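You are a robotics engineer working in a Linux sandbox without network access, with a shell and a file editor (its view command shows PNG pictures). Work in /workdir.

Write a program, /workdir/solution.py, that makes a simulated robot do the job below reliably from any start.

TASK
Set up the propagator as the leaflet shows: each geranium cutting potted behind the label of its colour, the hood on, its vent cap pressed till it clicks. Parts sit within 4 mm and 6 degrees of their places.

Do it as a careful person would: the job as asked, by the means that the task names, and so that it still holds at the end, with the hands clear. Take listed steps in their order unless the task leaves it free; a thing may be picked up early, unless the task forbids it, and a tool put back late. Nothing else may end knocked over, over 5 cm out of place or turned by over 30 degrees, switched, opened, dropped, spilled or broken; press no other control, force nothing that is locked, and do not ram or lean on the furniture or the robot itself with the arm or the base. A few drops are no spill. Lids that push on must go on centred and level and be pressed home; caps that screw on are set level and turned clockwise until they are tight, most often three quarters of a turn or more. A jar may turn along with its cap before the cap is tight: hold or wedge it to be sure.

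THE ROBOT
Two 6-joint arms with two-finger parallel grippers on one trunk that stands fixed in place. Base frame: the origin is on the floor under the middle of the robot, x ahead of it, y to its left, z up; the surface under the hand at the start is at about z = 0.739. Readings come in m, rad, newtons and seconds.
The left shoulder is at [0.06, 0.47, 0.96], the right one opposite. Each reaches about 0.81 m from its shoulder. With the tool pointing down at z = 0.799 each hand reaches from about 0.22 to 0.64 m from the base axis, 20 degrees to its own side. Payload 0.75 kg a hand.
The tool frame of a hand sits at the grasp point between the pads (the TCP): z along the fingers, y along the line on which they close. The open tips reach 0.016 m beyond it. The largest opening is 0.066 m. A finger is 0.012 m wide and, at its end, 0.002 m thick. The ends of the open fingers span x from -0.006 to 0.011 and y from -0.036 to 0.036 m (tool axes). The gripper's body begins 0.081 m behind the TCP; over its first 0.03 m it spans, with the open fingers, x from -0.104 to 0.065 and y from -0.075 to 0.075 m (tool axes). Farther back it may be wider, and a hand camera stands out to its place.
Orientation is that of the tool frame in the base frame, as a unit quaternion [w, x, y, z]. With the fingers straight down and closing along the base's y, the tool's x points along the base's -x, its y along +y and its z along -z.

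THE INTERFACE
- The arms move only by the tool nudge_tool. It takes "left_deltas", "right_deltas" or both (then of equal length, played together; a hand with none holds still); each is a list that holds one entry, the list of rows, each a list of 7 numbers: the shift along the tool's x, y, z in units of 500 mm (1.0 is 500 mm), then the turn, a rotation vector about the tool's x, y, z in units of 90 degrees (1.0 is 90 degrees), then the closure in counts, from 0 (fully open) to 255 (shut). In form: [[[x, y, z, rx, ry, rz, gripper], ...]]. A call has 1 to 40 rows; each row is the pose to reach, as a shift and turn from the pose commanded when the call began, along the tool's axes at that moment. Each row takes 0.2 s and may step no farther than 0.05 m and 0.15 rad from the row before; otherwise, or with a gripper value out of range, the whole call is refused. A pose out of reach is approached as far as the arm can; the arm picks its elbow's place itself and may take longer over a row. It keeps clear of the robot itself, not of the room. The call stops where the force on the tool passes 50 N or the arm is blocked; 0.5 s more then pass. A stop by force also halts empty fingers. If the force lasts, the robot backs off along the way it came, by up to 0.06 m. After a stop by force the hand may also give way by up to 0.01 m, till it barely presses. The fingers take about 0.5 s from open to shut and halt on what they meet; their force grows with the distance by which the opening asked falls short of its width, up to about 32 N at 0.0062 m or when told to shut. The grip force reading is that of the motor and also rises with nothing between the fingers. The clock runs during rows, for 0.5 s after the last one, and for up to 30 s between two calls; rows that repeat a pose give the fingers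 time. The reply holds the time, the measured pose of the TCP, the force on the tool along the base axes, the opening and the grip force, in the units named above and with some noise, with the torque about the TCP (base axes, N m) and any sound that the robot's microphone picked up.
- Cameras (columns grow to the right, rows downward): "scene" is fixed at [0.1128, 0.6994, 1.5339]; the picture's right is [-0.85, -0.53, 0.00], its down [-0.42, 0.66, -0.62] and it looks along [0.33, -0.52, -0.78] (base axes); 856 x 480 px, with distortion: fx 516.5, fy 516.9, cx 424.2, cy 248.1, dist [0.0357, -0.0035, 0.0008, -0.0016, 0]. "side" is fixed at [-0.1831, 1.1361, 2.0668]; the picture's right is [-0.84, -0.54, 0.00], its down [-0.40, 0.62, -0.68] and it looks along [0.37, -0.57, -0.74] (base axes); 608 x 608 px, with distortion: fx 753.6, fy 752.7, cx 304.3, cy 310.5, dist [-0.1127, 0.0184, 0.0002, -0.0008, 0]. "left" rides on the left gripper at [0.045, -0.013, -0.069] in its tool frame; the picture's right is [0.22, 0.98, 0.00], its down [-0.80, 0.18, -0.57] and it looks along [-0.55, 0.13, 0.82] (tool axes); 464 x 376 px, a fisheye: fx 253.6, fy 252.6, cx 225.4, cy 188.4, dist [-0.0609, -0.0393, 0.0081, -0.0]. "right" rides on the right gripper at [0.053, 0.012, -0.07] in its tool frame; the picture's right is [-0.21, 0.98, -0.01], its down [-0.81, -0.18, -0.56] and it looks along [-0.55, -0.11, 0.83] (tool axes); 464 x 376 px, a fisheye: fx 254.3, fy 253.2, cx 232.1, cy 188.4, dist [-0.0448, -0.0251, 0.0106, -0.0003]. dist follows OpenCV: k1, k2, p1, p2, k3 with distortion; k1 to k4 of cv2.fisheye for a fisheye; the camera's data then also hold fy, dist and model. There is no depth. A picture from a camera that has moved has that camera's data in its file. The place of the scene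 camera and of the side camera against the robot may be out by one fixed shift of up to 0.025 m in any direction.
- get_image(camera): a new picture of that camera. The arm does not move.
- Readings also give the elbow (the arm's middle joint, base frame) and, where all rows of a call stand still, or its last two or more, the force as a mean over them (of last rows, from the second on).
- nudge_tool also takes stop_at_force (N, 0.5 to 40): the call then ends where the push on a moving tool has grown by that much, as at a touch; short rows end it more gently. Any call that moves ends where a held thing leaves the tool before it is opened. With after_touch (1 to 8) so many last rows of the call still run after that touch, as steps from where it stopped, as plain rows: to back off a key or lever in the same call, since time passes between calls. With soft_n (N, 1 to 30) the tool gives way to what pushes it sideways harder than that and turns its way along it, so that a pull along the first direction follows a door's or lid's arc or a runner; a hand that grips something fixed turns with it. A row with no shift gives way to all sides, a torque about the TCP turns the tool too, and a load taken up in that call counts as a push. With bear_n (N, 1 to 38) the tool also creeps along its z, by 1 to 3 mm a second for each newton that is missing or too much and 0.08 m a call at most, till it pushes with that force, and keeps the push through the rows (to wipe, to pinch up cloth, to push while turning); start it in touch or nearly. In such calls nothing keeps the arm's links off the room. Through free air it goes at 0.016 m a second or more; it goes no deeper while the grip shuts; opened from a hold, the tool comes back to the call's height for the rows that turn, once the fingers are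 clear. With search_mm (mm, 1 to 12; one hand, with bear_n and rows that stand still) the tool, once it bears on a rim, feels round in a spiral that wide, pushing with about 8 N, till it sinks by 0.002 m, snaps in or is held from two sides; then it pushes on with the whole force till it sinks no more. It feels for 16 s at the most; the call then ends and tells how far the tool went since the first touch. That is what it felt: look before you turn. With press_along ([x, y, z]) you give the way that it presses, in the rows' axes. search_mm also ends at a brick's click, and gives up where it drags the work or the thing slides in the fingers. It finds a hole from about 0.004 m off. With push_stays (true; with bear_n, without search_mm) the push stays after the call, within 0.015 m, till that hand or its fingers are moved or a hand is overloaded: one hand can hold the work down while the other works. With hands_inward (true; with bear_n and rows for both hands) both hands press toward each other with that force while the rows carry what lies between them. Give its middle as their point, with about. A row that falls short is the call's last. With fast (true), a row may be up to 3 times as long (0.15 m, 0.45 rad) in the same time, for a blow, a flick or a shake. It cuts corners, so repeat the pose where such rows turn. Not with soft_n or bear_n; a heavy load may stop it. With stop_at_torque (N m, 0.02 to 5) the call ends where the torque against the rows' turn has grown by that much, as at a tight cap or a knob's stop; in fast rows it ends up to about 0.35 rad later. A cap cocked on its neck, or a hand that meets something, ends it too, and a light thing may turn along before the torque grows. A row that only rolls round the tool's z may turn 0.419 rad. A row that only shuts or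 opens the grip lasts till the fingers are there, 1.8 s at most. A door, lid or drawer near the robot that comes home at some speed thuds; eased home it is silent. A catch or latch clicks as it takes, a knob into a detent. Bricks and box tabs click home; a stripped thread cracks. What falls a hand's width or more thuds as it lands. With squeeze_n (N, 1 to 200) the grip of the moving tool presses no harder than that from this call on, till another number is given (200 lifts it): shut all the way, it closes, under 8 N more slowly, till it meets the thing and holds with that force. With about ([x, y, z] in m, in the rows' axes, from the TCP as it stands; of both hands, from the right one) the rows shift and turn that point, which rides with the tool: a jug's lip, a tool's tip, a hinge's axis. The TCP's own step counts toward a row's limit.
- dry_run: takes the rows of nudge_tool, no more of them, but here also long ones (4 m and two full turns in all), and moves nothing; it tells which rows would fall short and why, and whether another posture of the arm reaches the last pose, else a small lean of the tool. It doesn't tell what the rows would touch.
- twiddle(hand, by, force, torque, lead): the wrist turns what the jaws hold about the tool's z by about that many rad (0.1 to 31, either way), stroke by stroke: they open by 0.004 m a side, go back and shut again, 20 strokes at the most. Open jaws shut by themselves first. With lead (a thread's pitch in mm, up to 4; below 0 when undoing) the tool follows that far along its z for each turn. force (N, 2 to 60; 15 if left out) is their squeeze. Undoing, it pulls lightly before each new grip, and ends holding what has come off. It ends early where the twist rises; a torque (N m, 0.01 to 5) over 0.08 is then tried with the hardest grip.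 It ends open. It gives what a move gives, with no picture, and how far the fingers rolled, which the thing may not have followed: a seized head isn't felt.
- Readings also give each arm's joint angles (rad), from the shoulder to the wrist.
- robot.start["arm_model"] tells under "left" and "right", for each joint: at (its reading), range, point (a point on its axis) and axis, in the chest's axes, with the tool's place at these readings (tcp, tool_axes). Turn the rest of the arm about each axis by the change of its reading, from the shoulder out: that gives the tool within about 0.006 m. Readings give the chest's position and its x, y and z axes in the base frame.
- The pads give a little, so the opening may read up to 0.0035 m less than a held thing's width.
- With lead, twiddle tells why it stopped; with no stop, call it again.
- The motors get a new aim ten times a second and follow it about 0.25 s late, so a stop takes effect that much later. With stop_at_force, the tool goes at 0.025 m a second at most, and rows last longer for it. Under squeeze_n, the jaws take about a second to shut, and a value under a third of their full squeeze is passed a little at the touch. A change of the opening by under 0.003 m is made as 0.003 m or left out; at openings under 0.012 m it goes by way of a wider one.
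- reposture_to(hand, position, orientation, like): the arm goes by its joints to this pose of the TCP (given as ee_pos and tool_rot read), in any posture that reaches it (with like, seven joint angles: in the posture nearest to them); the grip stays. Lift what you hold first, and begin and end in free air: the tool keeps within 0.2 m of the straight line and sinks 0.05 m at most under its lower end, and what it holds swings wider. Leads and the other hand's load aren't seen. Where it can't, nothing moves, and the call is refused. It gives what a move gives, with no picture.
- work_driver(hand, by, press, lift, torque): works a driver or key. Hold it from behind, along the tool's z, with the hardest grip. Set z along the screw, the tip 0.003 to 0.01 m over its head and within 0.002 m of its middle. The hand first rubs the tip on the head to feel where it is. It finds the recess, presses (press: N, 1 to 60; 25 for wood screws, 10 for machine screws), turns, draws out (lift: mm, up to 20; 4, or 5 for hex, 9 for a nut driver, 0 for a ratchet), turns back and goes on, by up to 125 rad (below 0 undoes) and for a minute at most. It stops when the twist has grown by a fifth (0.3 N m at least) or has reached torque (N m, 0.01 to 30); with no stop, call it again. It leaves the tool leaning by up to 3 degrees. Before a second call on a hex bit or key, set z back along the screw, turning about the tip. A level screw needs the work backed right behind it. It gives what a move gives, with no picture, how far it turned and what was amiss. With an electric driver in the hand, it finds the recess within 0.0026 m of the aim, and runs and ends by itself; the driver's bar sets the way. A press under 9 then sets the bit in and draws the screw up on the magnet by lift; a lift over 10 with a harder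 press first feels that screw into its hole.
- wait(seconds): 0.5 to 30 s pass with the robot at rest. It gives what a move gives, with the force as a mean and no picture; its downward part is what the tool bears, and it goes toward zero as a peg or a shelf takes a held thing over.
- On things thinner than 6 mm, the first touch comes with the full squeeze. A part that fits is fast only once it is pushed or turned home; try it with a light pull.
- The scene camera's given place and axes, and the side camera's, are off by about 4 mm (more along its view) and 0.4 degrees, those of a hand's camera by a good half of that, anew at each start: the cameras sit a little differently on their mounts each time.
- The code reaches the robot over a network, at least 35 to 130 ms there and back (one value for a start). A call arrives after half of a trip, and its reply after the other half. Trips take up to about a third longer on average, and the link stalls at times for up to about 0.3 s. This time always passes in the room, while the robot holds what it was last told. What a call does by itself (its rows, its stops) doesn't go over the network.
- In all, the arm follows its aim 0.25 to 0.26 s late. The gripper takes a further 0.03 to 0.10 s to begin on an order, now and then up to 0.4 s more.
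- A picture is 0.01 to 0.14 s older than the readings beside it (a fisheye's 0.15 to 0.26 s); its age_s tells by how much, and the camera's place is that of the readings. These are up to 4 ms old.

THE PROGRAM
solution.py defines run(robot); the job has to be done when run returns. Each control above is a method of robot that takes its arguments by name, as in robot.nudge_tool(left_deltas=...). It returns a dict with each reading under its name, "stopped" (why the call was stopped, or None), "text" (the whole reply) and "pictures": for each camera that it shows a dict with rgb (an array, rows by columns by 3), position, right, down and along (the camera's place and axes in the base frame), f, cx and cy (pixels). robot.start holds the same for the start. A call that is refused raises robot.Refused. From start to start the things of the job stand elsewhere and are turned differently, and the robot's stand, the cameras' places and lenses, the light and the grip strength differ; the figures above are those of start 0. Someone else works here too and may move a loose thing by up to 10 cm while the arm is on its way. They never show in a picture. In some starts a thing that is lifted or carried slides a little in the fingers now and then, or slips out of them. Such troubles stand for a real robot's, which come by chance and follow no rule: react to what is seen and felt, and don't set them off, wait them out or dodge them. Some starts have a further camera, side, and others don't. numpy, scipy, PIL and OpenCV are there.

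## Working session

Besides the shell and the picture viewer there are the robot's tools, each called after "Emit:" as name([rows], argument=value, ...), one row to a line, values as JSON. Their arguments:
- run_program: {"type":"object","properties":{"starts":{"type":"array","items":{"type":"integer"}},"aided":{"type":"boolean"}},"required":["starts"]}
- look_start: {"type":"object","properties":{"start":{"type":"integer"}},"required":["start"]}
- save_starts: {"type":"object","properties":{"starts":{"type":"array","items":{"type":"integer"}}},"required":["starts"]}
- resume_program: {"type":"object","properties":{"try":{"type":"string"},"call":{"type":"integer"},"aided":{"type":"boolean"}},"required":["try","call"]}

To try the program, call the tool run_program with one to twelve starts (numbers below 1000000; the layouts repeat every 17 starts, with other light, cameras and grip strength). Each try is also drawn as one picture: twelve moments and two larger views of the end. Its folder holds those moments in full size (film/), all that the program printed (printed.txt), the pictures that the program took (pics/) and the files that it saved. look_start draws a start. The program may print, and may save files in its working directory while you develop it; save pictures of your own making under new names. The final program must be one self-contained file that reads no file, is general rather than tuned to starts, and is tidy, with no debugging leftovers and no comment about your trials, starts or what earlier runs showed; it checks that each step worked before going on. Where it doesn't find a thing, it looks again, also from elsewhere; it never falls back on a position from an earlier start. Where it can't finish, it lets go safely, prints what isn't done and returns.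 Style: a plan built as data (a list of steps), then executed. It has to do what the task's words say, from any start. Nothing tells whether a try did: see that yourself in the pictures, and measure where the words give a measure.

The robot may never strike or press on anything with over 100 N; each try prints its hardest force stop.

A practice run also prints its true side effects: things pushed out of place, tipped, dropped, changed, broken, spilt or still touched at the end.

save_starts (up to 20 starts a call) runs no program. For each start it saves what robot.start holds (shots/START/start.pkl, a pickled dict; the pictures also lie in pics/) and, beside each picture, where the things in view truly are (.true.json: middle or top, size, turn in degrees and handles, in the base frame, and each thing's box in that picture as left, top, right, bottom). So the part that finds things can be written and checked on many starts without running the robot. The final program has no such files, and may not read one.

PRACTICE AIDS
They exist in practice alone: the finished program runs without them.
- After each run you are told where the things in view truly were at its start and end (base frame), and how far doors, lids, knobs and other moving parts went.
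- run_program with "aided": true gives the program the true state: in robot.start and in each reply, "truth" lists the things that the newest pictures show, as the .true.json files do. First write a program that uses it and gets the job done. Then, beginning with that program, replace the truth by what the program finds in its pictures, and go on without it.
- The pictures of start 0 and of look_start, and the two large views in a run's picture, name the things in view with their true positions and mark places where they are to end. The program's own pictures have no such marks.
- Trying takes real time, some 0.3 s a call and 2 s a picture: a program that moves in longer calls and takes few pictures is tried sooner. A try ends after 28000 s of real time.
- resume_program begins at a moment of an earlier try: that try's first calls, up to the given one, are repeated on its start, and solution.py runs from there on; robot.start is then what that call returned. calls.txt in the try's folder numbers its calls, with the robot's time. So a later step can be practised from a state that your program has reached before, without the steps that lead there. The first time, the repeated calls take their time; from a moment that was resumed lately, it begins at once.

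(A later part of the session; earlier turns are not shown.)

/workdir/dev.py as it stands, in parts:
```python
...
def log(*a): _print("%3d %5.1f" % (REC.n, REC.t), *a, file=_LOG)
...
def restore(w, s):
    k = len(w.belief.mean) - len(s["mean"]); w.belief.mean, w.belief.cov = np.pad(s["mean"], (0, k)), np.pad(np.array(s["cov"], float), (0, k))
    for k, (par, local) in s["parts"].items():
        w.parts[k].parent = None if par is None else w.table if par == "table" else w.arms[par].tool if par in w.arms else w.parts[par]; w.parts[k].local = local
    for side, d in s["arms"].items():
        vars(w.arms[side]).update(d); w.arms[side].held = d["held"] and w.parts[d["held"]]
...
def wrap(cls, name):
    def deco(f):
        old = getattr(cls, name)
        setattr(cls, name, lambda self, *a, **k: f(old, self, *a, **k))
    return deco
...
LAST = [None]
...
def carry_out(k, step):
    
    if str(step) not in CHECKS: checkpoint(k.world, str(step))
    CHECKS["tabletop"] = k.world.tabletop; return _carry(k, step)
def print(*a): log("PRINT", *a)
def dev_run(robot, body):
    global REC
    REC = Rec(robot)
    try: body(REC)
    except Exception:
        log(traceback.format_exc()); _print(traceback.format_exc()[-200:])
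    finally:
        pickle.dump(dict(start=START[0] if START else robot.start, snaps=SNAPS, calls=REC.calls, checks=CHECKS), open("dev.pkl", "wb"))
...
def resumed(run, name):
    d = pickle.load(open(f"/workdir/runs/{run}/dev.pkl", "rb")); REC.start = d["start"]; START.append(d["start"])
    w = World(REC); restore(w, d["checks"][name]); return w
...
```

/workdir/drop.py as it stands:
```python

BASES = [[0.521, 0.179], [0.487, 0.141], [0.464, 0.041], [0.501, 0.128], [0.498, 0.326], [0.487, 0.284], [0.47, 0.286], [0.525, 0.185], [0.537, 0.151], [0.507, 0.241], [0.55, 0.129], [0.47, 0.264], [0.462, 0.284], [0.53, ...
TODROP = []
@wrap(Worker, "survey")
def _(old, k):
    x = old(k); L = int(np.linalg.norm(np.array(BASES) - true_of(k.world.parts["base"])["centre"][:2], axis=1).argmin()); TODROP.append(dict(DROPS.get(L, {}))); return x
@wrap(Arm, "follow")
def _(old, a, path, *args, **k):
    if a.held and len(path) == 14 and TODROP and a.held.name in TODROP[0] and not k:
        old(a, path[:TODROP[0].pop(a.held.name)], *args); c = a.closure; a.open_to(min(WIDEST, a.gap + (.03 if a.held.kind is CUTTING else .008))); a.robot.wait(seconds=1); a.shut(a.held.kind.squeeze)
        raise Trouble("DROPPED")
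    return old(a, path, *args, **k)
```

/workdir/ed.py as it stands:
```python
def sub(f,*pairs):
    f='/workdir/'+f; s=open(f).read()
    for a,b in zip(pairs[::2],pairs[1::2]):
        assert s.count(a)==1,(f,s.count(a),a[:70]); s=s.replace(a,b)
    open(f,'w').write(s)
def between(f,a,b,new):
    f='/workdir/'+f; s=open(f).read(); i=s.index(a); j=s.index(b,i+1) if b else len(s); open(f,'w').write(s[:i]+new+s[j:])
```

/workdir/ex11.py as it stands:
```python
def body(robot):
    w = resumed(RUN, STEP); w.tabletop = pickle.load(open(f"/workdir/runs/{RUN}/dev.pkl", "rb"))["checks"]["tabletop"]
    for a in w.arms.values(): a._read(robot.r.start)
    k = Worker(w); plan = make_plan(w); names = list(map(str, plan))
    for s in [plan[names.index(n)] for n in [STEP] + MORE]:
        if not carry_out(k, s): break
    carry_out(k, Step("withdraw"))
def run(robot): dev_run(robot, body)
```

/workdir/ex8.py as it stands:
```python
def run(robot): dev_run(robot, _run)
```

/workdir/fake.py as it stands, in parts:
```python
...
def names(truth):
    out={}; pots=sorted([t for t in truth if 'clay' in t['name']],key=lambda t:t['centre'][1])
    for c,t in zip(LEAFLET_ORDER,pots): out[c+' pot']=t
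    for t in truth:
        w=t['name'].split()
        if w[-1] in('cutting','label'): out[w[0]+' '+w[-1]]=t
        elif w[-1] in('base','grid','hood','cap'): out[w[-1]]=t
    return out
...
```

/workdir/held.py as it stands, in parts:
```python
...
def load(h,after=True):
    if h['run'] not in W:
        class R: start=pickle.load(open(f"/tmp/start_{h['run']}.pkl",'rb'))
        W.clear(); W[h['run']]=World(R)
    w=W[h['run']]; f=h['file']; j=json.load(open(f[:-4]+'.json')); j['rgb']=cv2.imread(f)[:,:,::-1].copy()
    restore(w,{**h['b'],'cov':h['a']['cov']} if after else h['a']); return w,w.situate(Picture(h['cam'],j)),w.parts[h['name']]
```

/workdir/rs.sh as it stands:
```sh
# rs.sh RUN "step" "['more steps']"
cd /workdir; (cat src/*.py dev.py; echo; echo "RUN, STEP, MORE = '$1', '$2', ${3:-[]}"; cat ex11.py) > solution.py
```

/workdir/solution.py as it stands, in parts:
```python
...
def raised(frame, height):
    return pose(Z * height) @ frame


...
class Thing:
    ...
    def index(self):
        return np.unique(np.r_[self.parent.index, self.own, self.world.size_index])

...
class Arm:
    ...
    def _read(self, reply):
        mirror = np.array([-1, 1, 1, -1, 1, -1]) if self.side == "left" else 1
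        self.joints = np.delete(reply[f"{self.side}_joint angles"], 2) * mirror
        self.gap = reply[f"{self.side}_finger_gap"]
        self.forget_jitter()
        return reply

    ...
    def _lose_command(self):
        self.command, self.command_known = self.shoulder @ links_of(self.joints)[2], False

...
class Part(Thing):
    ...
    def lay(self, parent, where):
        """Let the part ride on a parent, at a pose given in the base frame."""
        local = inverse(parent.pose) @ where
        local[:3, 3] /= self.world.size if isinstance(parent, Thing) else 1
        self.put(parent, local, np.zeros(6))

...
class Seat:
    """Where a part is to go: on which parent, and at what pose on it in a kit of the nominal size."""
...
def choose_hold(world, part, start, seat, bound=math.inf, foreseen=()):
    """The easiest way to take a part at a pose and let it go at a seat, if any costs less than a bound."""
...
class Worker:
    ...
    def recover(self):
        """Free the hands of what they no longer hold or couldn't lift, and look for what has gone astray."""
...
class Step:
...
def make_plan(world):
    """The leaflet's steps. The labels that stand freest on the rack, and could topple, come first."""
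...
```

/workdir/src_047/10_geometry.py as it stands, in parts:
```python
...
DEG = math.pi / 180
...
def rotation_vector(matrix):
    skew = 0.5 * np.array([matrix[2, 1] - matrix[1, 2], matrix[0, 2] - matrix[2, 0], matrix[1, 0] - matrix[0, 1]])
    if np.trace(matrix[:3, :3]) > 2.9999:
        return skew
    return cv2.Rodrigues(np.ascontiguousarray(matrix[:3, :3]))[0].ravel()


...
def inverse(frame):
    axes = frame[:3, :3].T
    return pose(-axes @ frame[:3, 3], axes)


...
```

Emit:
run_program(starts=[210,216,205,218,219,220,221,222], aided=true)

```text
start 210: the program ran to its end; ended at 553 s after 302 calls; force stops 0; side effects: none; picture: runs/050_start210/film.png
truly, at the start (base frame, m): propagator base middle [0.47, 0.285, 0.759], turned -75.0 degrees; pot grid middle [0.337, 0.275, 0.74], turned 102.0 degrees; clay pot middle [0.337, 0.467, 0.762], turned -82.0 degrees; red geranium cutting middle [0.473, 0.032, 0.786], turned -52.0 degrees; red plant label middle [0.551, 0.568, 0.772], turned 81.0 degrees; clay pot middle [0.302, 0.648, 0.762], turned -80.0 degrees; white geranium cutting middle [0.367, 0.056, 0.786], turned -60.0 degrees; white plant label middle [0.495, 0.483, 0.772], turned -113.0 degrees; clay pot middle [0.423, 0.485, 0.762], turned -82.0 degrees; pink geranium cutting middle [0.378, -0.063, 0.786], turned -99.0 degrees; pink plant label middle [0.535, 0.524, 0.772], turned -98.0 degrees; clay pot middle [0.409, 0.609, 0.762], turned -103.0 degrees; purple geranium cutting middle [0.43, -0.025, 0.786], turned 119.0 degrees; purple plant label middle [0.55, 0.623, 0.772], turned -106.0 degrees; clear hood middle [0.651, 0.223, 0.793], turned -75.0 degrees; vent cap middle [0.566, 0.036, 0.745],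 turned -113.0 degrees
truly, at the end (base frame, m): propagator base middle [0.468, 0.283, 0.759], turned -75.0 degrees; pot grid middle [0.469, 0.283, 0.768], turned -75.0 degrees; clay pot middle [0.472, 0.319, 0.77], turned -112.0 degrees; red geranium cutting middle [0.454, 0.388, 0.798], turned 162.0 degrees; red plant label middle [0.41, 0.371, 0.775], turned -76.0 degrees; clay pot middle [0.506, 0.189, 0.77], turned -137.0 degrees; white geranium cutting middle [0.47, 0.319, 0.798], turned -70.0 degrees; white plant label middle [0.495, 0.483, 0.772], turned -113.0 degrees; clay pot middle [0.489, 0.254, 0.77], turned -82.0 degrees; pink geranium cutting middle [0.487, 0.256, 0.798], turned -11.0 degrees; pink plant label middle [0.535, 0.524, 0.772], turned -98.0 degrees; clay pot middle [0.455, 0.384, 0.77], turned -59.0 degrees; purple geranium cutting middle [0.505, 0.188, 0.798], turned -152.0 degrees; purple plant label middle [0.55, 0.623, 0.772], turned -106.0 degrees; clear hood middle [0.651, 0.223, 0.793], turned -75.0 degrees; vent cap middle [0.566, 0.036, 0.745], turned -113.0 degrees
 x, "%.2f" % LAST[0].get(part, -1)); return x
                                                                                     ^^^^^^^^^^^
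AttributeError: 'NoneType' object has no attribute 'get'

start 216: the program ran to its end; ended at 511 s after 282 calls; force stops 0; side effects: none; picture: runs/050_start216/film.png
truly, at the start (base frame, m): propagator base middle [0.462, 0.284, 0.769], turned -93.0 degrees; pot grid middle [0.33, 0.271, 0.75], turned -90.0 degrees; clay pot middle [0.314, 0.502, 0.771], turned -50.0 degrees; red geranium cutting middle [0.431, 0.078, 0.795], turned -110.0 degrees; red plant label middle [0.513, 0.591, 0.781], turned 104.0 degrees; clay pot middle [0.325, 0.627, 0.771], turned -125.0 degrees; white geranium cutting middle [0.375, -0.056, 0.795], turned -69.0 degrees; white plant label middle [0.519, 0.556, 0.781], turned -84.0 degrees; clay pot middle [0.428, 0.509, 0.771], turned -71.0 degrees; pink geranium cutting middle [0.326, 0.095, 0.795], turned -103.0 degrees; pink plant label middle [0.557, 0.508, 0.781], turned 89.0 degrees; clay pot middle [0.419, 0.651, 0.771], turned -97.0 degrees; purple geranium cutting middle [0.509, -0.007, 0.795], turned -64.0 degrees; purple plant label middle [0.517, 0.662, 0.781], turned -80.0 degrees; clear hood middle [0.636, 0.318, 0.802], turned -91.0 degrees; vent cap middle [0.642, 0.119, 0.755], turned -88.0 degrees
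truly, at the end (base frame, m): propagator base middle [0.459, 0.283, 0.769], turned -93.0 degrees; pot grid middle [0.46, 0.283, 0.777], turned -93.0 degrees; clay pot middle [0.475, 0.38, 0.779], turned -21.0 degrees; red geranium cutting middle [0.473, 0.38, 0.806], turned -110.0 degrees; red plant label middle [0.513, 0.591, 0.781], turned 104.0 degrees; clay pot middle [0.467, 0.185, 0.779], turned 158.0 degrees; white geranium cutting middle [0.471, 0.314, 0.806], turned 48.0 degrees; white plant label middle [0.427, 0.317, 0.784], turned 87.0 degrees; clay pot middle [0.472, 0.315, 0.779], turned -39.0 degrees; pink geranium cutting middle [0.471, 0.251, 0.806], turned -121.0 degrees; pink plant label middle [0.557, 0.508, 0.781], turned 89.0 degrees; clay pot middle [0.469, 0.25, 0.779], turned 169.0 degrees; purple geranium cutting middle [0.467, 0.186, 0.806], turned 24.0 degrees; purple plant label middle [0.517, 0.661, 0.781], turned -80.0 degrees; clear hood middle [0.636, 0.318, 0.802], turned -91.0 degrees; vent cap middle [0.642, 0.119, 0.755], turned -88.0 degrees
 x, "%.2f" % LAST[0].get(part, -1)); return x
                                                                                     ^^^^^^^^^^^
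AttributeError: 'NoneType' object has no attribute 'get'

start 205: the program ran to its end; ended at 583 s after 319 calls; force stops 0; side effects: none; picture: runs/050_start205/film.png
truly, at the start (base frame, m): propagator base middle [0.487, 0.141, 0.773], turned -90.0 degrees; pot grid middle [0.352, 0.152, 0.753], turned -92.0 degrees; clay pot middle [0.358, 0.352, 0.775], turned -127.0 degrees; red geranium cutting middle [0.442, -0.067, 0.8], turned -118.0 degrees; red plant label middle [0.563, 0.482, 0.785], turned 73.0 degrees; clay pot middle [0.291, 0.507, 0.775], turned -98.0 degrees; white geranium cutting middle [0.356, -0.17, 0.8], turned -126.0 degrees; white plant label middle [0.532, 0.391, 0.785], turned 93.0 degrees; clay pot middle [0.456, 0.343, 0.775], turned -71.0 degrees; pink geranium cutting middle [0.362, -0.034, 0.8], turned -134.0 degrees; pink plant label middle [0.564, 0.428, 0.785], turned 82.0 degrees; clay pot middle [0.396, 0.481, 0.775], turned -118.0 degrees; purple geranium cutting middle [0.472, -0.187, 0.8], turned -43.0 degrees; purple plant label middle [0.531, 0.343, 0.785], turned 88.0 degrees; clear hood middle [0.65, 0.07, 0.807], turned -83.0 degrees; vent cap middle [0.601, -0.119, 0.758], turned -98.0 degrees
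truly, at the end (base frame, m): propagator base middle [0.486, 0.142, 0.773], turned -90.0 degrees; pot grid middle [0.486, 0.142, 0.781], turned -90.0 degrees; clay pot middle [0.498, 0.244, 0.783], turned -169.0 degrees; red geranium cutting middle [0.495, 0.245, 0.812], turned -119.0 degrees; red plant label middle [0.563, 0.482, 0.785], turned 73.0 degrees; clay pot middle [0.499, 0.108, 0.783], turned -81.0 degrees; white geranium cutting middle [0.5, 0.174, 0.812], turned 116.0 degrees; white plant label middle [0.532, 0.391, 0.785], turned 93.0 degrees; clay pot middle [0.499, 0.176, 0.783], turned -70.0 degrees; pink geranium cutting middle [0.5, 0.108, 0.812], turned -153.0 degrees; pink plant label middle [0.45, 0.107, 0.788], turned -90.0 degrees; clay pot middle [0.499, 0.041, 0.783], turned -116.0 degrees; purple geranium cutting middle [0.501, 0.041, 0.812], turned -73.0 degrees; purple plant label middle [0.531, 0.343, 0.785], turned 88.0 degrees; clear hood middle [0.65, 0.07, 0.807], turned -83.0 degrees; vent cap middle [0.601, -0.119, 0.758], turned -98.0 degrees
 x, "%.2f" % LAST[0].get(part, -1)); return x
                                                                                     ^^^^^^^^^^^
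AttributeError: 'NoneType' object has no attribute 'get'

start 218: the program ran to its end; ended at 593 s after 319 calls; force stops 0; side effects: none; picture: runs/050_start218/film.png
truly, at the start (base frame, m): propagator base middle [0.539, 0.075, 0.765], turned -95.0 degrees; pot grid middle [0.385, 0.098, 0.746], turned -97.0 degrees; clay pot middle [0.366, 0.317, 0.767], turned -80.0 degrees; red geranium cutting middle [0.498, -0.181, 0.791], turned -86.0 degrees; red plant label middle [0.621, 0.424, 0.777], turned -121.0 degrees; clay pot middle [0.422, 0.484, 0.767], turned -57.0 degrees; white geranium cutting middle [0.329, -0.115, 0.791], turned -112.0 degrees; white plant label middle [0.608, 0.365, 0.777], turned 74.0 degrees; clay pot middle [0.495, 0.292, 0.767], turned -91.0 degrees; pink geranium cutting middle [0.449, -0.115, 0.791], turned -119.0 degrees; pink plant label middle [0.559, 0.303, 0.777], turned -95.0 degrees; clay pot middle [0.517, 0.365, 0.767], turned -97.0 degrees; purple geranium cutting middle [0.379, -0.169, 0.791], turned -97.0 degrees; purple plant label middle [0.595, 0.337, 0.777], turned 77.0 degrees; clear hood middle [0.708, 0.061, 0.798], turned -100.0 degrees; vent cap middle [0.556, -0.212, 0.751], turned -136.0 degrees
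truly, at the end (base frame, m): propagator base middle [0.536, 0.076, 0.765], turned -95.0 degrees; pot grid middle [0.536, 0.075, 0.773], turned -95.0 degrees; clay pot middle [0.55, 0.108, 0.775], turned 50.0 degrees; red geranium cutting middle [0.554, 0.175, 0.803], turned -90.0 degrees; red plant label middle [0.621, 0.424, 0.777], turned -121.0 degrees; clay pot middle [0.557, 0.174, 0.775], turned -77.0 degrees; white geranium cutting middle [0.549, 0.108, 0.803], turned -41.0 degrees; white plant label middle [0.503, 0.112, 0.78], turned -95.0 degrees; clay pot middle [0.538, -0.025, 0.775], turned 174.0 degrees; pink geranium cutting middle [0.544, 0.039, 0.803], turned 160.0 degrees; pink plant label middle [0.559, 0.303, 0.777], turned -95.0 degrees; clay pot middle [0.544, 0.042, 0.775], turned -100.0 degrees; purple geranium cutting middle [0.537, -0.027, 0.803], turned 168.0 degrees; purple plant label middle [0.595, 0.337, 0.777], turned 77.0 degrees; clear hood middle [0.708, 0.061, 0.798], turned -100.0 degrees; vent cap middle [0.556, -0.212, 0.751], turned -136.0 degrees
 x, "%.2f" % LAST[0].get(part, -1)); return x
                                                                                     ^^^^^^^^^^^
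AttributeError: 'NoneType' object has no attribute 'get'

start 219: the program ran to its end; ended at 612 s after 332 calls; force stops 0; side effects: none; picture: runs/050_start219/film.png
truly, at the start (base frame, m): propagator base middle [0.488, 0.087, 0.768], turned 95.0 degrees; pot grid middle [0.334, 0.103, 0.749], turned -89.0 degrees; clay pot middle [0.316, 0.305, 0.771], turned -75.0 degrees; red geranium cutting middle [0.384, -0.209, 0.794], turned -177.0 degrees; red plant label middle [0.549, 0.495, 0.781], turned -72.0 degrees; clay pot middle [0.354, 0.438, 0.771], turned -89.0 degrees; white geranium cutting middle [0.543, -0.199, 0.794], turned -89.0 degrees; white plant label middle [0.576, 0.412, 0.781], turned 106.0 degrees; clay pot middle [0.443, 0.357, 0.771], turned -86.0 degrees; pink geranium cutting middle [0.372, -0.084, 0.794], turned 138.0 degrees; pink plant label middle [0.604, 0.363, 0.781], turned -73.0 degrees; clay pot middle [0.483, 0.458, 0.771], turned -89.0 degrees; purple geranium cutting middle [0.485, -0.109, 0.794], turned -101.0 degrees; purple plant label middle [0.596, 0.437, 0.781], turned 112.0 degrees; clear hood middle [0.652, 0.129, 0.801], turned -85.0 degrees; vent cap middle [0.651, -0.135, 0.754], turned -95.0 degrees
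truly, at the end (base frame, m): propagator base middle [0.488, 0.085, 0.768], turned 95.0 degrees; pot grid middle [0.489, 0.084, 0.776], turned -85.0 degrees; clay pot middle [0.509, -0.012, 0.778], turned -129.0 degrees; red geranium cutting middle [0.491, 0.187, 0.806], turned -151.0 degrees; red plant label middle [0.549, 0.495, 0.781], turned -72.0 degrees; clay pot middle [0.503, 0.053, 0.778], turned -173.0 degrees; white geranium cutting middle [0.495, 0.118, 0.806], turned -34.0 degrees; white plant label middle [0.576, 0.412, 0.781], turned 106.0 degrees; clay pot middle [0.498, 0.119, 0.778], turned -124.0 degrees; pink geranium cutting middle [0.504, 0.052, 0.806], turned 152.0 degrees; pink plant label middle [0.604, 0.363, 0.781], turned -73.0 degrees; clay pot middle [0.492, 0.184, 0.778], turned -143.0 degrees; purple geranium cutting middle [0.508, -0.014, 0.806], turned -131.0 degrees; purple plant label middle [0.462, -0.017, 0.783], turned 94.0 degrees; clear hood middle [0.652, 0.129, 0.801], turned -85.0 degrees; vent cap middle [0.651, -0.135, 0.754], turned -95.0 degrees
 x, "%.2f" % LAST[0].get(part, -1)); return x
                                                                                     ^^^^^^^^^^^
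AttributeError: 'NoneType' object has no attribute 'get'

start 220: the program ran to its end; ended at 519 s after 282 calls; force stops 0; side effects: none; picture: runs/050_start220/film.png
truly, at the start (base frame, m): propagator base middle [0.465, 0.279, 0.758], turned -87.0 degrees; pot grid middle [0.329, 0.276, 0.739], turned -91.0 degrees; clay pot middle [0.259, 0.513, 0.761], turned -116.0 degrees; red geranium cutting middle [0.447, 0.05, 0.785], turned -64.0 degrees; red plant label middle [0.587, 0.574, 0.771], turned -73.0 degrees; clay pot middle [0.306, 0.613, 0.761], turned -84.0 degrees; white geranium cutting middle [0.492, -0.059, 0.785], turned 46.0 degrees; white plant label middle [0.607, 0.665, 0.771], turned 96.0 degrees; clay pot middle [0.425, 0.513, 0.761], turned -88.0 degrees; pink geranium cutting middle [0.367, 0.084, 0.785], turned -124.0 degrees; pink plant label middle [0.58, 0.627, 0.771], turned -84.0 degrees; clay pot middle [0.451, 0.592, 0.761], turned -101.0 degrees; purple geranium cutting middle [0.332, -0.05, 0.785], turned -113.0 degrees; purple plant label middle [0.588, 0.525, 0.771], turned -99.0 degrees; clear hood middle [0.607, 0.292, 0.792], turned -86.0 degrees; vent cap middle [0.597, 0.077, 0.744], turned -53.0 degrees
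truly, at the end (base frame, m): propagator base middle [0.463, 0.279, 0.758], turned -87.0 degrees; pot grid middle [0.463, 0.279, 0.767], turned -88.0 degrees; clay pot middle [0.477, 0.246, 0.769], turned 171.0 degrees; red geranium cutting middle [0.467, 0.377, 0.797], turned -62.0 degrees; red plant label middle [0.587, 0.574, 0.771], turned -73.0 degrees; clay pot middle [0.479, 0.179, 0.769], turned -172.0 degrees; white geranium cutting middle [0.477, 0.312, 0.797], turned 167.0 degrees; white plant label middle [0.607, 0.665, 0.771], turned 96.0 degrees; clay pot middle [0.474, 0.312, 0.769], turned 170.0 degrees; pink geranium cutting middle [0.477, 0.246, 0.797], turned -103.0 degrees; pink plant label middle [0.428, 0.245, 0.774], turned 93.0 degrees; clay pot middle [0.47, 0.379, 0.769], turned -171.0 degrees; purple geranium cutting middle [0.48, 0.179, 0.797], turned -4.0 degrees; purple plant label middle [0.588, 0.525, 0.771], turned -99.0 degrees; clear hood middle [0.607, 0.292, 0.792], turned -86.0 degrees; vent cap middle [0.597, 0.077, 0.744], turned -53.0 degrees
 x, "%.2f" % LAST[0].get(part, -1)); return x
                                                                                     ^^^^^^^^^^^
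AttributeError: 'NoneType' object has no attribute 'get'

start 221: the program ran to its end; ended at 663 s after 334 calls; force stops 0; side effects: none; picture: runs/050_start221/film.png
truly, at the start (base frame, m): propagator base middle [0.521, 0.179, 0.761], turned -89.0 degrees; pot grid middle [0.385, 0.17, 0.743], turned -91.0 degrees; clay pot middle [0.334, 0.381, 0.764], turned -134.0 degrees; red geranium cutting middle [0.476, -0.03, 0.787], turned -19.0 degrees; red plant label middle [0.62, 0.561, 0.774], turned 104.0 degrees; clay pot middle [0.301, 0.502, 0.764], turned 80.0 degrees; white geranium cutting middle [0.393, -0.042, 0.787], turned -107.0 degrees; white plant label middle [0.614, 0.422, 0.774], turned 94.0 degrees; clay pot middle [0.456, 0.371, 0.764], turned -86.0 degrees; pink geranium cutting middle [0.405, -0.129, 0.787], turned -169.0 degrees; pink plant label middle [0.594, 0.471, 0.774], turned 94.0 degrees; clay pot middle [0.46, 0.485, 0.764], turned 160.0 degrees; purple geranium cutting middle [0.467, -0.141, 0.787], turned -83.0 degrees; purple plant label middle [0.592, 0.518, 0.774], turned 99.0 degrees; clear hood middle [0.677, 0.097, 0.794], turned -92.0 degrees; vent cap middle [0.609, -0.155, 0.748], turned -110.0 degrees
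truly, at the end (base frame, m): propagator base middle [0.509, 0.178, 0.761], turned -92.0 degrees; pot grid middle [0.509, 0.178, 0.77], turned -92.0 degrees; clay pot middle [0.516, 0.08, 0.771], turned -106.0 degrees; red geranium cutting middle [0.527, 0.275, 0.798], turned 98.0 degrees; red plant label middle [0.62, 0.561, 0.774], turned 104.0 degrees; clay pot middle [0.519, 0.145, 0.771], turned 94.0 degrees; white geranium cutting middle [0.523, 0.212, 0.798], turned -124.0 degrees; white plant label middle [0.614, 0.422, 0.774], turned 94.0 degrees; clay pot middle [0.524, 0.273, 0.771], turned -105.0 degrees; pink geranium cutting middle [0.519, 0.145, 0.798], turned -91.0 degrees; pink plant label middle [0.473, 0.147, 0.776], turned 88.0 degrees; clay pot middle [0.521, 0.209, 0.771], turned 115.0 degrees; purple geranium cutting middle [0.517, 0.079, 0.798], turned -143.0 degrees; purple plant label middle [0.592, 0.518, 0.774], turned 99.0 degrees; clear hood middle [0.677, 0.097, 0.794], turned -92.0 degrees; vent cap middle [0.609, -0.155, 0.748], turned -110.0 degrees
 x, "%.2f" % LAST[0].get(part, -1)); return x
                                                                                     ^^^^^^^^^^^
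AttributeError: 'NoneType' object has no attribute 'get'

start 222: the program ran to its end; ended at 592 s after 307 calls; force stops 0; side effects: none; picture: runs/050_start222/film.png
truly, at the start (base frame, m): propagator base middle [0.487, 0.141, 0.773], turned -90.0 degrees; pot grid middle [0.352, 0.152, 0.753], turned -92.0 degrees; clay pot middle [0.358, 0.352, 0.775], turned -127.0 degrees; red geranium cutting middle [0.442, -0.067, 0.8], turned -118.0 degrees; red plant label middle [0.563, 0.482, 0.785], turned 73.0 degrees; clay pot middle [0.292, 0.507, 0.775], turned -98.0 degrees; white geranium cutting middle [0.356, -0.171, 0.8], turned -126.0 degrees; white plant label middle [0.532, 0.39, 0.785], turned 93.0 degrees; clay pot middle [0.456, 0.342, 0.775], turned -71.0 degrees; pink geranium cutting middle [0.362, -0.034, 0.8], turned -134.0 degrees; pink plant label middle [0.564, 0.428, 0.785], turned 82.0 degrees; clay pot middle [0.396, 0.481, 0.775], turned -118.0 degrees; purple geranium cutting middle [0.472, -0.187, 0.8], turned -43.0 degrees; purple plant label middle [0.531, 0.343, 0.785], turned 88.0 degrees; clear hood middle [0.65, 0.07, 0.807], turned -83.0 degrees; vent cap middle [0.601, -0.119, 0.758], turned -98.0 degrees
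truly, at the end (base frame, m): propagator base middle [0.487, 0.142, 0.773], turned -90.0 degrees; pot grid middle [0.488, 0.143, 0.781], turned -90.0 degrees; clay pot middle [0.5, 0.176, 0.783], turned -157.0 degrees; red geranium cutting middle [0.5, 0.241, 0.812], turned 32.0 degrees; red plant label middle [0.563, 0.482, 0.785], turned 73.0 degrees; clay pot middle [0.5, 0.109, 0.783], turned 156.0 degrees; white geranium cutting middle [0.499, 0.174, 0.812], turned 14.0 degrees; white plant label middle [0.532, 0.39, 0.785], turned 93.0 degrees; clay pot middle [0.5, 0.041, 0.783], turned -53.0 degrees; pink geranium cutting middle [0.501, 0.108, 0.812], turned -159.0 degrees; pink plant label middle [0.452, 0.109, 0.788], turned -90.0 degrees; clay pot middle [0.498, 0.244, 0.783], turned -73.0 degrees; purple geranium cutting middle [0.502, 0.04, 0.812], turned -66.0 degrees; purple plant label middle [0.531, 0.343, 0.785], turned 88.0 degrees; clear hood middle [0.65, 0.07, 0.807], turned -83.0 degrees; vent cap middle [0.601, -0.119, 0.758], turned -98.0 degrees
 x, "%.2f" % LAST[0].get(part, -1)); return x
                                                                                     ^^^^^^^^^^^
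AttributeError: 'NoneType' object has no attribute 'get'
```

```bash
cd /workdir && python - <<'E'
from ed import *
sub('dev.py','''"%.2f" % LAST[0].get(part, -1)); return x''','''"%.2f" % (LAST[0] or {}).get(part, -1)); return x
@wrap(World, "track_swivel")
def _(old, w, picture, p):
    a = p.local; old(w, picture, p); log("SWIVEL", p.name, round(rotation_vector(p.local @ inverse(a))[1] / DEG))''')
E
grep -h "ROUTE.*label\|INSERT.*label" runs/050_*/log.txt | cut -c1-100; sh rs.sh 048_start210 "seat red label" "['seat white label','seat pink label','seat purple label','inspect grid']"; grep CHECKPOINT runs/048_start210/log.txt | sed -n 11,20p
```

```text
286 521.5 ROUTE pink label 3.2 ('left', 7, 0.0, False) 0s
315 578.6 INSERT pink label True [0.4 1.  1.8]
250 445.6 ROUTE red label 2.0 ('left', 0, 0.0, False) 0s
283 519.9 INSERT red label False [ 4.7  1.8 26. ]
298 547.7 INSERT red label True [0.6 1.  3.2]
248 439.4 ROUTE white label 3.1 ('left', 0, 0.0, False) 0s
278 505.8 INSERT white label True [0.  0.9 3.1]
288 534.5 ROUTE white label 10.5 ('left', 21, 0.0, False) 0s
315 588.2 INSERT white label True [0.1 0.1 3.3]
299 548.9 ROUTE purple label 8.5 ('left', 28, 0.0, False) 0s
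328 607.6 INSERT purple label True [0.4 1.1 2.7]
250 455.3 ROUTE pink label 3.9 ('left', 7, 0.0, False) 0s
278 513.6 INSERT pink label True [-0.3  0.2  0.9]
256 477.0 ROUTE pink label 5.1 ('left', 14, 0.0, False) 0s
292 561.2 INSERT pink label False [ 0.3 -0.3 27. ]
314 623.4 INSERT pink label False [ 1.4  0.6 27.6]
330 658.6 INSERT pink label True [-0.7 -0.4  2.3]
276 530.5 ROUTE pink label 3.3 ('left', 7, 0.0, False) 0s
303 586.7 INSERT pink label True [0.4 0.9 2.1]
243 435.4 === CHECKPOINT seat purple cutting
266 473.9 === CHECKPOINT seat red label
411 818.9 === CHECKPOINT seat pink label
441 871.9 === CHECKPOINT seat white label
475 944.6 === CHECKPOINT seat purple label
507 1006.0 === CHECKPOINT stage cap
507 1006.0 === CHECKPOINT inspect grid
608 1181.7 === CHECKPOINT withdraw
```

Emit:
resume_program(try="048_start210", call=266, aided=true)

```text
start 210: the program ran to its end; ended at 807 s after 175 calls; force stops 0; side effects: none; picture: runs/051_start210/film.png
truly, at the start (base frame, m): propagator base middle [0.47, 0.285, 0.759], turned -75.0 degrees; pot grid middle [0.337, 0.275, 0.74], turned 102.0 degrees; clay pot middle [0.337, 0.467, 0.762], turned -82.0 degrees; red geranium cutting middle [0.473, 0.032, 0.786], turned -52.0 degrees; red plant label middle [0.551, 0.568, 0.772], turned 81.0 degrees; clay pot middle [0.302, 0.648, 0.762], turned -80.0 degrees; white geranium cutting middle [0.367, 0.056, 0.786], turned -60.0 degrees; white plant label middle [0.495, 0.483, 0.772], turned -113.0 degrees; clay pot middle [0.423, 0.485, 0.762], turned -82.0 degrees; pink geranium cutting middle [0.378, -0.063, 0.786], turned -99.0 degrees; pink plant label middle [0.535, 0.524, 0.772], turned -98.0 degrees; clay pot middle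 [0.409, 0.609, 0.762], turned -103.0 degrees; purple geranium cutting middle [0.43, -0.025, 0.786], turned 119.0 degrees; purple plant label middle [0.55, 0.623, 0.772], turned -106.0 degrees; clear hood middle [0.651, 0.223, 0.793], turned -75.0 degrees; vent cap middle [0.566, 0.036, 0.745], turned -113.0 degrees
truly, at the end (base frame, m): propagator base middle [0.467, 0.287, 0.759], turned -76.0 degrees; pot grid middle [0.467, 0.287, 0.768], turned -76.0 degrees; clay pot middle [0.503, 0.193, 0.77], turned -85.0 degrees; red geranium cutting middle [0.456, 0.391, 0.798], turned 148.0 degrees; red plant label middle [0.407, 0.376, 0.775], turned -76.0 degrees; clay pot middle [0.454, 0.388, 0.77], turned -151.0 degrees; white geranium cutting middle [0.467, 0.323, 0.798], turned -57.0 degrees; white plant label middle [0.423, 0.311, 0.775], turned 104.0 degrees; clay pot middle [0.47, 0.323, 0.77], turned -96.0 degrees; pink geranium cutting middle [0.485, 0.259, 0.798], turned 10.0 degrees; pink plant label middle [0.44, 0.246, 0.775], turned 104.0 degrees; clay pot middle [0.487, 0.258, 0.77], turned -161.0 degrees; purple geranium cutting middle [0.503, 0.19, 0.798], turned -152.0 degrees; purple plant label middle [0.458, 0.18, 0.775], turned -76.0 degrees; clear hood middle [0.651, 0.223, 0.793], turned -75.0 degrees; vent cap middle [0.566, 0.036, 0.745], turned -113.0 degrees
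```

```bash
cd /workdir && grep -h "ROUTE\|INSERT\|SWIVEL\|SHOWS.*label\|SLIDE\|PRINT" runs/051_start210/log.txt | cut -c1-100; grep -n "TEXT\|PRINT\|ROUTE\|INSERT\|SEAT" runs/048_start216/log.txt | awk -F: '$1>492' | head -20 | cut -c1-170;  sh rs.sh 048_start216 "seat hood" "['inspect hood','seat cap','press cap']"
```

```text
  0   0.0 ROUTE red label 2.1 ('left', 0, 0.0, False) 0s
 28 537.9 INSERT red label False [ 3.7  1.9 26.3]
 30 539.4 SWIVEL red label 4
 48 587.2 INSERT red label True [0.2 1.4 2.6]
 52 592.4 SHOWS red label False -1.00
 54 594.3 SHOWS red label True 0.91
 54 594.3 ROUTE white label 2.6 ('left', 0, 0.0, False) 0s
 91 664.9 INSERT white label True [ 0.3 -0.2  1.9]
 95 669.0 SHOWS white label False -1.00
 97 671.0 SHOWS white label False -1.00
 99 674.5 SHOWS white label True 0.76
 99 674.5 ROUTE pink label 2.7 ('left', 0, 0.0, False) 0s
126 725.4 INSERT pink label True [-0.2  0.9  3.1]
130 730.1 SHOWS pink label False -1.00
132 732.2 SHOWS pink label False -1.00
134 735.6 SHOWS pink label True 1.00
134 735.6 ROUTE purple label 3.7 ('left', 0, 0.0, False) 0s
161 783.1 INSERT purple label True [0.4 1.9 1.7]
165 788.2 SHOWS purple label False -1.00
168 795.1 SHOWS purple label False -1.00
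170 798.5 SHOWS purple label True 0.94
172 800.8 SHOWS red label True 0.80
172 800.8 SHOWS pink label True 0.92
172 800.8 SHOWS purple label True 1.00
172 800.8 SHOWS white label True 0.90
493:381 685.1 ROUTE hood 2.9 ('left', 21, 0.0, False) 0s
516:404 732.8 INSERT hood True [3.5 6.1 3.4]
520:408 737.0 SEAT hood False [-3.3  0.9  1.3] 2 err[ 2.  -1.6 -0.8] yaw1 tilt 2/1
521:408 737.0 SEAT hood False [-3.3  0.9  1.3] 2 err[ 2.  -1.6 -0.8] yaw1 tilt 2/1
522:408 737.0 ROUTE hood 0.1 ('left', 0, 0.0, False) 0s
532:419 754.2    TEXT nudge_tool stopped in row 10 (left hand): the held thing left the tool; the commanded pose is now the measured one
534:419 754.2 PRINT seat hood: the left arm was stopped: stopped in row 10 (left hand): the held thing left the tool; the commanded pose is now the measured one
616:556 1019.9 PRINT Not done: seat hood, inspect hood, seat cap, press cap
```

Emit:
resume_program(try="048_start216", call=381, aided=true)

```text
start 216: the program ran to its end; ended at 840 s after 82 calls; force stops 0; side effects: none; picture: runs/052_start216/film.png
truly, at the start (base frame, m): propagator base middle [0.462, 0.284, 0.769], turned -93.0 degrees; pot grid middle [0.33, 0.271, 0.75], turned -90.0 degrees; clay pot middle [0.314, 0.502, 0.771], turned -50.0 degrees; red geranium cutting middle [0.431, 0.078, 0.795], turned -110.0 degrees; red plant label middle [0.513, 0.591, 0.781], turned 104.0 degrees; clay pot middle [0.325, 0.627, 0.771], turned -125.0 degrees; white geranium cutting middle [0.375, -0.056, 0.795], turned -69.0 degrees; white plant label middle [0.519, 0.556, 0.781], turned -84.0 degrees; clay pot middle [0.428, 0.509, 0.771], turned -71.0 degrees; pink geranium cutting middle [0.326, 0.095, 0.795], turned -103.0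 degrees; pink plant label middle [0.557, 0.508, 0.781], turned 89.0 degrees; clay pot middle [0.419, 0.651, 0.771], turned -97.0 degrees; purple geranium cutting middle [0.509, -0.007, 0.795], turned -64.0 degrees; purple plant label middle [0.517, 0.662, 0.781], turned -80.0 degrees; clear hood middle [0.636, 0.318, 0.802], turned -91.0 degrees; vent cap middle [0.642, 0.119, 0.755], turned -88.0 degrees
truly, at the end (base frame, m): propagator base middle [0.464, 0.278, 0.769], turned -93.0 degrees; pot grid middle [0.464, 0.277, 0.777], turned -93.0 degrees; clay pot middle [0.481, 0.375, 0.779], turned -23.0 degrees; red geranium cutting middle [0.481, 0.372, 0.806], turned 9.0 degrees; red plant label middle [0.433, 0.377, 0.784], turned 87.0 degrees; clay pot middle [0.47, 0.179, 0.779], turned 158.0 degrees; white geranium cutting middle [0.476, 0.308, 0.806], turned 47.0 degrees; white plant label middle [0.43, 0.312, 0.784], turned 87.0 degrees; clay pot middle [0.477, 0.31, 0.779], turned -43.0 degrees; pink geranium cutting middle [0.474, 0.246, 0.806], turned -124.0 degrees; pink plant label middle [0.427, 0.247, 0.784], turned -93.0 degrees; clay pot middle [0.473, 0.245, 0.779], turned -85.0 degrees; purple geranium cutting middle [0.471, 0.181, 0.806], turned 6.0 degrees; purple plant label middle [0.423, 0.181, 0.784], turned -93.0 degrees; clear hood middle [0.463, 0.278, 0.84], turned -93.0 degrees; vent cap middle [0.458, 0.192, 0.883], turned -91.0 degrees
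```

```bash
cd /workdir && grep -h "ROUTE\|INSERT\|SEAT\|FIND\|SLIDE\|PRINT\|TEXT" runs/052_start216/log.txt | cut -c1-150; sed -n 522,560p runs/048_start216/log.txt | cut -c1-140 | head -24; cat mkd.sh; ls ex*.py
```

```text
  0   0.0 ROUTE hood 2.9 ('left', 21, 0.0, False) 0s
 23 733.8 INSERT hood False [ 3.8 11.5  7.6]
 32 755.2 INSERT hood True [1.1 0.6 1.9]
 36 759.4 SEAT hood True [ 0.3 -0.4 -1.7] 1 err[ 2.2 -2.5 -0.7] yaw1 tilt 1/0
 38 761.8 ROUTE cap 10.5 ('left', 34, 0.0, False) 0s
 63 807.3 INSERT cap True [1.2 0.8 2.2]
 67 811.7 SEAT cap True [0.7 0.2 0.8] 0 err[ 2.1 -0.9 -0.6] yaw0 tilt 0/0
 73 826.9    TEXT nudge_tool heard: snap
408 737.0 ROUTE hood 0.1 ('left', 0, 0.0, False) 0s
409 739.2   move l [395.5 265.4 193.8] miss [ 0.3  0.9 -1.6  0.2  0.1 -0.1] F [-5.5  4.7 -2.3]
410 739.2 look#108 l hood n1 0.66 err[ 0.6 -1.6  1. ] yaw0 tilt 1/1
412 741.8   move l [466.2 276.  199.9] miss [ 0.3 -0.2  0.  -0.1  0.1  0.2] F [-9.4  3.8 -1.4]
413 741.8 look#109 l hood n1 0.48 err[ 1.1 -1.8  1. ] yaw0 tilt 1/1
414 743.5   move l [466.7 276.6 161.9] miss [ 1.6 -0.6  1.7 -0.1 -0.2 -0. ] F [ 2.1 -1.   3.9]
415 743.5 look#110 l hood n1 0.54 err[ 1.1 -1.5  1.2] yaw0 tilt 1/1
416 745.3   move l [466.5 277.4 149.1] miss [-1.1  0.   0.2  0.   0.1 -0.1] F [ 1.4 -1.2  3.5]
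417 746.7   move l [466.4 277.6 140.1] miss [-0.6 -0.4  0.3 -0.1 -0.1  0. ] F [ 1.9 -0.7  3.8]
418 751.3   shut gap 47.4
419 754.2    TEXT nudge_tool stopped in row 10 (left hand): the held thing left the tool; the commanded pose is now the measured one
419 754.2   move l [465.7 277.4 178.6] miss [ 2.3  0.5  7.5 -0.3 -0.9  0.2] F [-4.1  2.6 -1.9]
419 754.2 PRINT seat hood: the left arm was stopped: stopped in row 10 (left hand): the held thing left the tool; the commanded pose is now 
421 756.6   move l [468.2 277.8 186.1] miss [ 1.2  1.4  7.4  0.  -1.1  0.4] F [-0.1  0.5 -5.4]
423 760.8   move l [310.  670.1 252.3] miss [ 0.5  0.8  1.4  0.2 -0.3 -0.2] F [6.7 4.4 1.4]
426 765.2   move l [437.8 375.6 205.8] miss [-1.9  0.4  0.   0.2  0.2  0.2] F [-7.2  3.6 -0.6]
428 768.2   move l [414.7 279.3 225.3] miss [ 0.5 -1.2 -0.3 -0.2 -0.2 -0. ] F [-9.8  5.2 -3.2]
430 771.1   move l [402.3 203.6 205.8] miss [ 0.9  0.8  0.5 -0.2  0.2 -0.3] F [ 8.8 -5.   0.6]
431 771.1 FIND hood NONE  of 0.17+0.18 0.12+0.18 0.12+0.19 0.12+0.14 0.12+0.23 0.12+0.14 0.12+0.16 0.11+0.05
432 777.2   move l [318.3 486.8 205.8] miss [ 0.9  0.6  2.   0.2 -0.3  0.3] F [7.5 0.4 2.2]
434 780.1   move l [315.9 387.7 225.3] miss [-1.4 -0.5 -1.   0.1 -0.  -0.1] F [-5.2  1.7 -1.5]
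436 783.0   move l [319.7 311.2 205.8] miss [ 0.7  0.9  1.7 -0.3  0.2  0. ] F [ 7.3 -3.3  1.5]
437 783.0 FIND hood NONE  of 0.18+0.07 0.18+0.06 0.18+0.05 0.15+0.04 0.15+0.12 0.15+0.13 0.14+0.03 0.14+0.08
439 791.1   move l [507.8 230.1 205.8] miss [-2.  -0.3 -2.2  0.6  0.2  0.1] F [-9.8  6.  -2.4]
# mkd.sh "{layout: {part: step 1..13}}"
cd /workdir; (cat src/*.py dev.py drop.py; echo "DROPS = $1"; cat ex8.py) > solution.py
ex1.py
ex10.py
ex11.py
ex12.py
ex13.py
ex14.py
ex15.py
ex2.py
ex3.py
ex4.py
ex5.py
ex6.py
ex7.py
ex8.py
ex9.py
```

```bash
cd /workdir && cat drop.py; grep -l "left the tool" runs/*/log.txt | while read f; do grep -B3 -A1 "TEXT.*left the tool" $f | grep -v PRINT | awk -v f=$f '{print substr(f,6,12), substr($0,1,70)}' | tail -n 100 | grep -A1 TEXT | grep move; done
```

```text
BASES = [[0.521, 0.179], [0.487, 0.141], [0.464, 0.041], [0.501, 0.128], [0.498, 0.326], [0.487, 0.284], [0.47, 0.286], [0.525, 0.185], [0.537, 0.151], [0.507, 0.241], [0.55, 0.129], [0.47, 0.264], [0.462, 0.284], [0.53, 0.135], [0.539, 0.075], [0.488, 0.087], [0.465, 0.279]]
TODROP = []
@wrap(Worker, "survey")
def _(old, k):
    x = old(k); L = int(np.linalg.norm(np.array(BASES) - true_of(k.world.parts["base"])["centre"][:2], axis=1).argmin()); TODROP.append(dict(DROPS.get(L, {}))); return x
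@wrap(Arm, "follow")
def _(old, a, path, *args, **k):
    if a.held and len(path) == 14 and TODROP and a.held.name in TODROP[0] and not k:
        old(a, path[:TODROP[0].pop(a.held.name)], *args); c = a.closure; a.open_to(min(WIDEST, a.gap + (.03 if a.held.kind is CUTTING else .008))); a.robot.wait(seconds=1); a.shut(a.held.kind.squeeze)
        raise Trouble("DROPPED")
    return old(a, path, *args, **k)
010_start0/l 218 289.4   move l [533.6 209.2  99.8] miss [ 0.4  0.4 -2.  -0.2  0.  
010_start11/ 282 367.2   move l [495.1 215.1  62.2] miss [ 3.8 -2.   6.6 -0.5 -1.2 
010_start11/ 302 402.2   move l [487.3 157.6 105.3] miss [ 1.2 -0.8 -0.4 -0.2  0.  
046_start136 138 270.3   move l [454.9 366.5  80.5] miss [-2.2  0.3 -6.3 -0.1  0.3 
046_start136 185 350.7   move l [457.5 479.6 189.4] miss [ -1.1  -0.9 -23.1  -0.2  
046_start136 289 543.8   move l [532.5 142.8  76.5] miss [ 1.4 -0.9  2.7 -0.1 -0.2 
046_start158 448 818.2   move l [646.4 292.4 140. ] miss [ 3.9 -1.3 -1.2 -0.6 -1.6 
048_start213 520 1003.3   move l [664.6 296.8 141.5] miss [ 2.6  0.8 -4.2 -0.3 -1.1
048_start216 419 754.2   move l [465.7 277.4 178.6] miss [ 2.3  0.5  7.5 -0.3 -0.9 
```

```bash
cd /workdir && cat > ex16.py <<'E'
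def body(robot):
    RUN = "048_start216"; w = resumed(RUN, "seat hood"); d = pickle.load(open(f"/workdir/runs/{RUN}/dev.pkl", "rb")); w.tabletop = d["checks"]["tabletop"]
    s = d["snaps"][110]; restore(w, {**s[2], "cov": s[1]["cov"]})
    for a in w.arms.values(): a._read(robot.r.start)
    k = Worker(w); plan = make_plan(w); names = list(map(str, plan)); part, seat = plan[names.index("seat hood")].arguments
    k.hold = choose_hold(w, part, part.pose, seat); k.source = part.parent, part.pose; k.origin = Seat(w.table, inverse(w.table.pose) @ part.pose)
    a = k.hold.arm; part.lay(a.tool, raised(part.pose, .04)); a.held = part; a._lose_command(); a.closure = 255
    k.recover()
    for s in plan[names.index("seat hood"):]:
        if not carry_out(k, s): break
    carry_out(k, Step("withdraw"))
def run(robot): dev_run(robot, body)
E
cat src/*.py dev.py ex16.py > solution.py
```

```text
(no output)
```

Emit:
resume_program(try="048_start216", call=419, aided=true)

```text
start 216: the program ran to its end; ended at 912 s after 90 calls; force stops 0; side effects: none; picture: runs/053_start216/film.png
truly, at the start (base frame, m): propagator base middle [0.462, 0.284, 0.769], turned -93.0 degrees; pot grid middle [0.33, 0.271, 0.75], turned -90.0 degrees; clay pot middle [0.314, 0.502, 0.771], turned -50.0 degrees; red geranium cutting middle [0.431, 0.078, 0.795], turned -110.0 degrees; red plant label middle [0.513, 0.591, 0.781], turned 104.0 degrees; clay pot middle [0.325, 0.627, 0.771], turned -125.0 degrees; white geranium cutting middle [0.375, -0.056, 0.795], turned -69.0 degrees; white plant label middle [0.519, 0.556, 0.781], turned -84.0 degrees; clay pot middle [0.428, 0.509, 0.771], turned -71.0 degrees; pink geranium cutting middle [0.326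, 0.095, 0.795], turned -103.0 degrees; pink plant label middle [0.557, 0.508, 0.781], turned 89.0 degrees; clay pot middle [0.419, 0.651, 0.771], turned -97.0 degrees; purple geranium cutting middle [0.509, -0.007, 0.795], turned -64.0 degrees; purple plant label middle [0.517, 0.662, 0.781], turned -80.0 degrees; clear hood middle [0.636, 0.318, 0.802], turned -91.0 degrees; vent cap middle [0.642, 0.119, 0.755], turned -88.0 degrees
truly, at the end (base frame, m): propagator base middle [0.466, 0.276, 0.769], turned -93.0 degrees; pot grid middle [0.466, 0.276, 0.777], turned -93.0 degrees; clay pot middle [0.482, 0.374, 0.779], turned -22.0 degrees; red geranium cutting middle [0.482, 0.372, 0.806], turned 10.0 degrees; red plant label middle [0.434, 0.376, 0.784], turned 87.0 degrees; clay pot middle [0.472, 0.179, 0.779], turned 159.0 degrees; white geranium cutting middle [0.477, 0.307, 0.806], turned 48.0 degrees; white plant label middle [0.432, 0.311, 0.784], turned 87.0 degrees; clay pot middle [0.479, 0.309, 0.779], turned -43.0 degrees; pink geranium cutting middle [0.476, 0.245, 0.806], turned -123.0 degrees; pink plant label middle [0.429, 0.246, 0.784], turned -93.0 degrees; clay pot middle [0.475, 0.244, 0.779], turned -84.0 degrees; purple geranium cutting middle [0.474, 0.181, 0.806], turned 7.0 degrees; purple plant label middle [0.426, 0.179, 0.784], turned -93.0 degrees; clear hood middle [0.465, 0.276, 0.84], turned -93.0 degrees; vent cap middle [0.461, 0.19, 0.883], turned -76.0 degrees
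```

```bash
cd /workdir && grep -h "ROUTE\|INSERT\|SEAT\|FIND\|SLIDE\|PRINT\|TEXT" runs/053_start216/log.txt | cut -c1-150
```

```text
  1   0.0 SLIDE hood [  0   0 -40] tilt 1 left 45
 12 769.7 ROUTE hood 0.1 ('left', 0, 0.0, False) 0s
 34 812.9 INSERT hood True [ 0.1 -0.4  1.2]
 38 817.1 SEAT hood True [ 0.2 -0.8 -0.8] 0 err[ 1.7 -1.1  0.1] yaw0 tilt 0/0
 40 819.6 SEAT hood True [ 0.1 -0.4 -0.5] 0 err[ 1.8 -0.7  0.4] yaw0 tilt 0/0
 40 819.6 SEAT hood True [ 0.1 -0.4 -0.5] 0 err[ 1.8 -0.7  0.4] yaw0 tilt 0/0
 40 819.6 ROUTE cap 10.3 ('left', 34, 0.0, False) 0s
 61 861.3 INSERT cap False [2.4 3.6 3.8]
 71 879.6 INSERT cap True [1.2 1.2 1.7]
 75 884.0 SEAT cap True [0.7 0.4 0.3] 0 err[ 1.8  0.1 -0.7] yaw0 tilt 0/0
 81 899.2    TEXT nudge_tool heard: snap
```

```bash
cd /workdir && python - <<'E'
import pickle
for run in ['046_start136','046_start158','048_start213','048_start216']:
    d=pickle.load(open(f'runs/{run}/dev.pkl','rb'))['calls']
    for i,(n,k,r) in enumerate(d):
        if 'left the tool' in (r.get('stopped') or ''):
            s='left' if 'left_deltas' in k else 'right'
            print(run,i+1,[round(x[2].get(s+'_finger_gap',-1)*1000) for x in d[i-2:i+3]], r[s+'_finger_force'])
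d=pickle.load(open(f'runs/053_start216/dev.pkl','rb'))['calls']
print([(x[0][:3],round(x[2].get('left_finger_gap',-1)*1000)) for x in d[:8]])
E
head -12 runs/053_start216/log.txt | cut -c1-150; sed -n 1,3p runs/053_start216/calls.txt | cut -c1-200
```

```text
046_start136 138 [64, 52, 36, 66, 66] 0.0
046_start136 185 [52, -1000, 35, 65, 65] 0.0
046_start136 289 [34, 34, 20, 65, 65] 7.1
046_start158 448 [66, 47, 0, 66, 66] 23.9
048_start213 520 [66, 48, 0, 66, 66] 23.2
048_start216 419 [66, 47, 0, 66, 66] 20.2
[('get', -1000), ('nud', 47), ('nud', 47), ('nud', 60), ('nud', 60), ('nud', 66), ('get', -1000), ('nud', 66)]
  1   0.0 look#1 l hood n1 0.19 err[-0.9 -1.5 -4.8] yaw0 tilt 1/1
  1   0.0 look#1 l hood n1 0.48 err[ 1.1 -1.8  0.6] yaw1 tilt 1/1
  1   0.0 SLIDE hood [  0   0 -40] tilt 1 left 45
  2 757.3   move l [466.  278.2 146.3] miss [ 6.4 -2.  28.3 -1.3 -3.5  0.4] F [-0.2 -0.2  1. ]
  3 759.9   move l [466.  278.2 137.3] miss [ 1.8 -1.9 11.7 -0.7 -1.6 -0.3] F [-3.5  1.3 -1.4]
  5 763.1   move l [467.5 275.6 228.9] miss [-2.4 -1.2 15.5 -0.9 -2.  -0.5] F [-0.1  0.5 -5.3]
  7 764.1 look#2 l hood n1 0.39 err[-0.  -1.7  1.2] yaw0 tilt 1/4
  7 764.1 SHOWS hood True 0.40
  8 765.4   move l [465.6 274.3 245.1] miss [-1.5 -0.2  8.2 -0.6 -0.7 -0.3] F [ 5.2 -2.4 -0.6]
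 10 769.7   move l [310.  670.1 252.3] miss [ 0.5  0.2  2.4  0.2 -0.3 -0.2] F [6.4 5.4 1.7]
 12 769.7 === CHECKPOINT seat hood
 12 769.7 ROUTE hood 0.1 ('left', 0, 0.0, False) 0s
1 0.3 s get_image
2 0.4 s get_image
3 1.7 s nudge_tool
```

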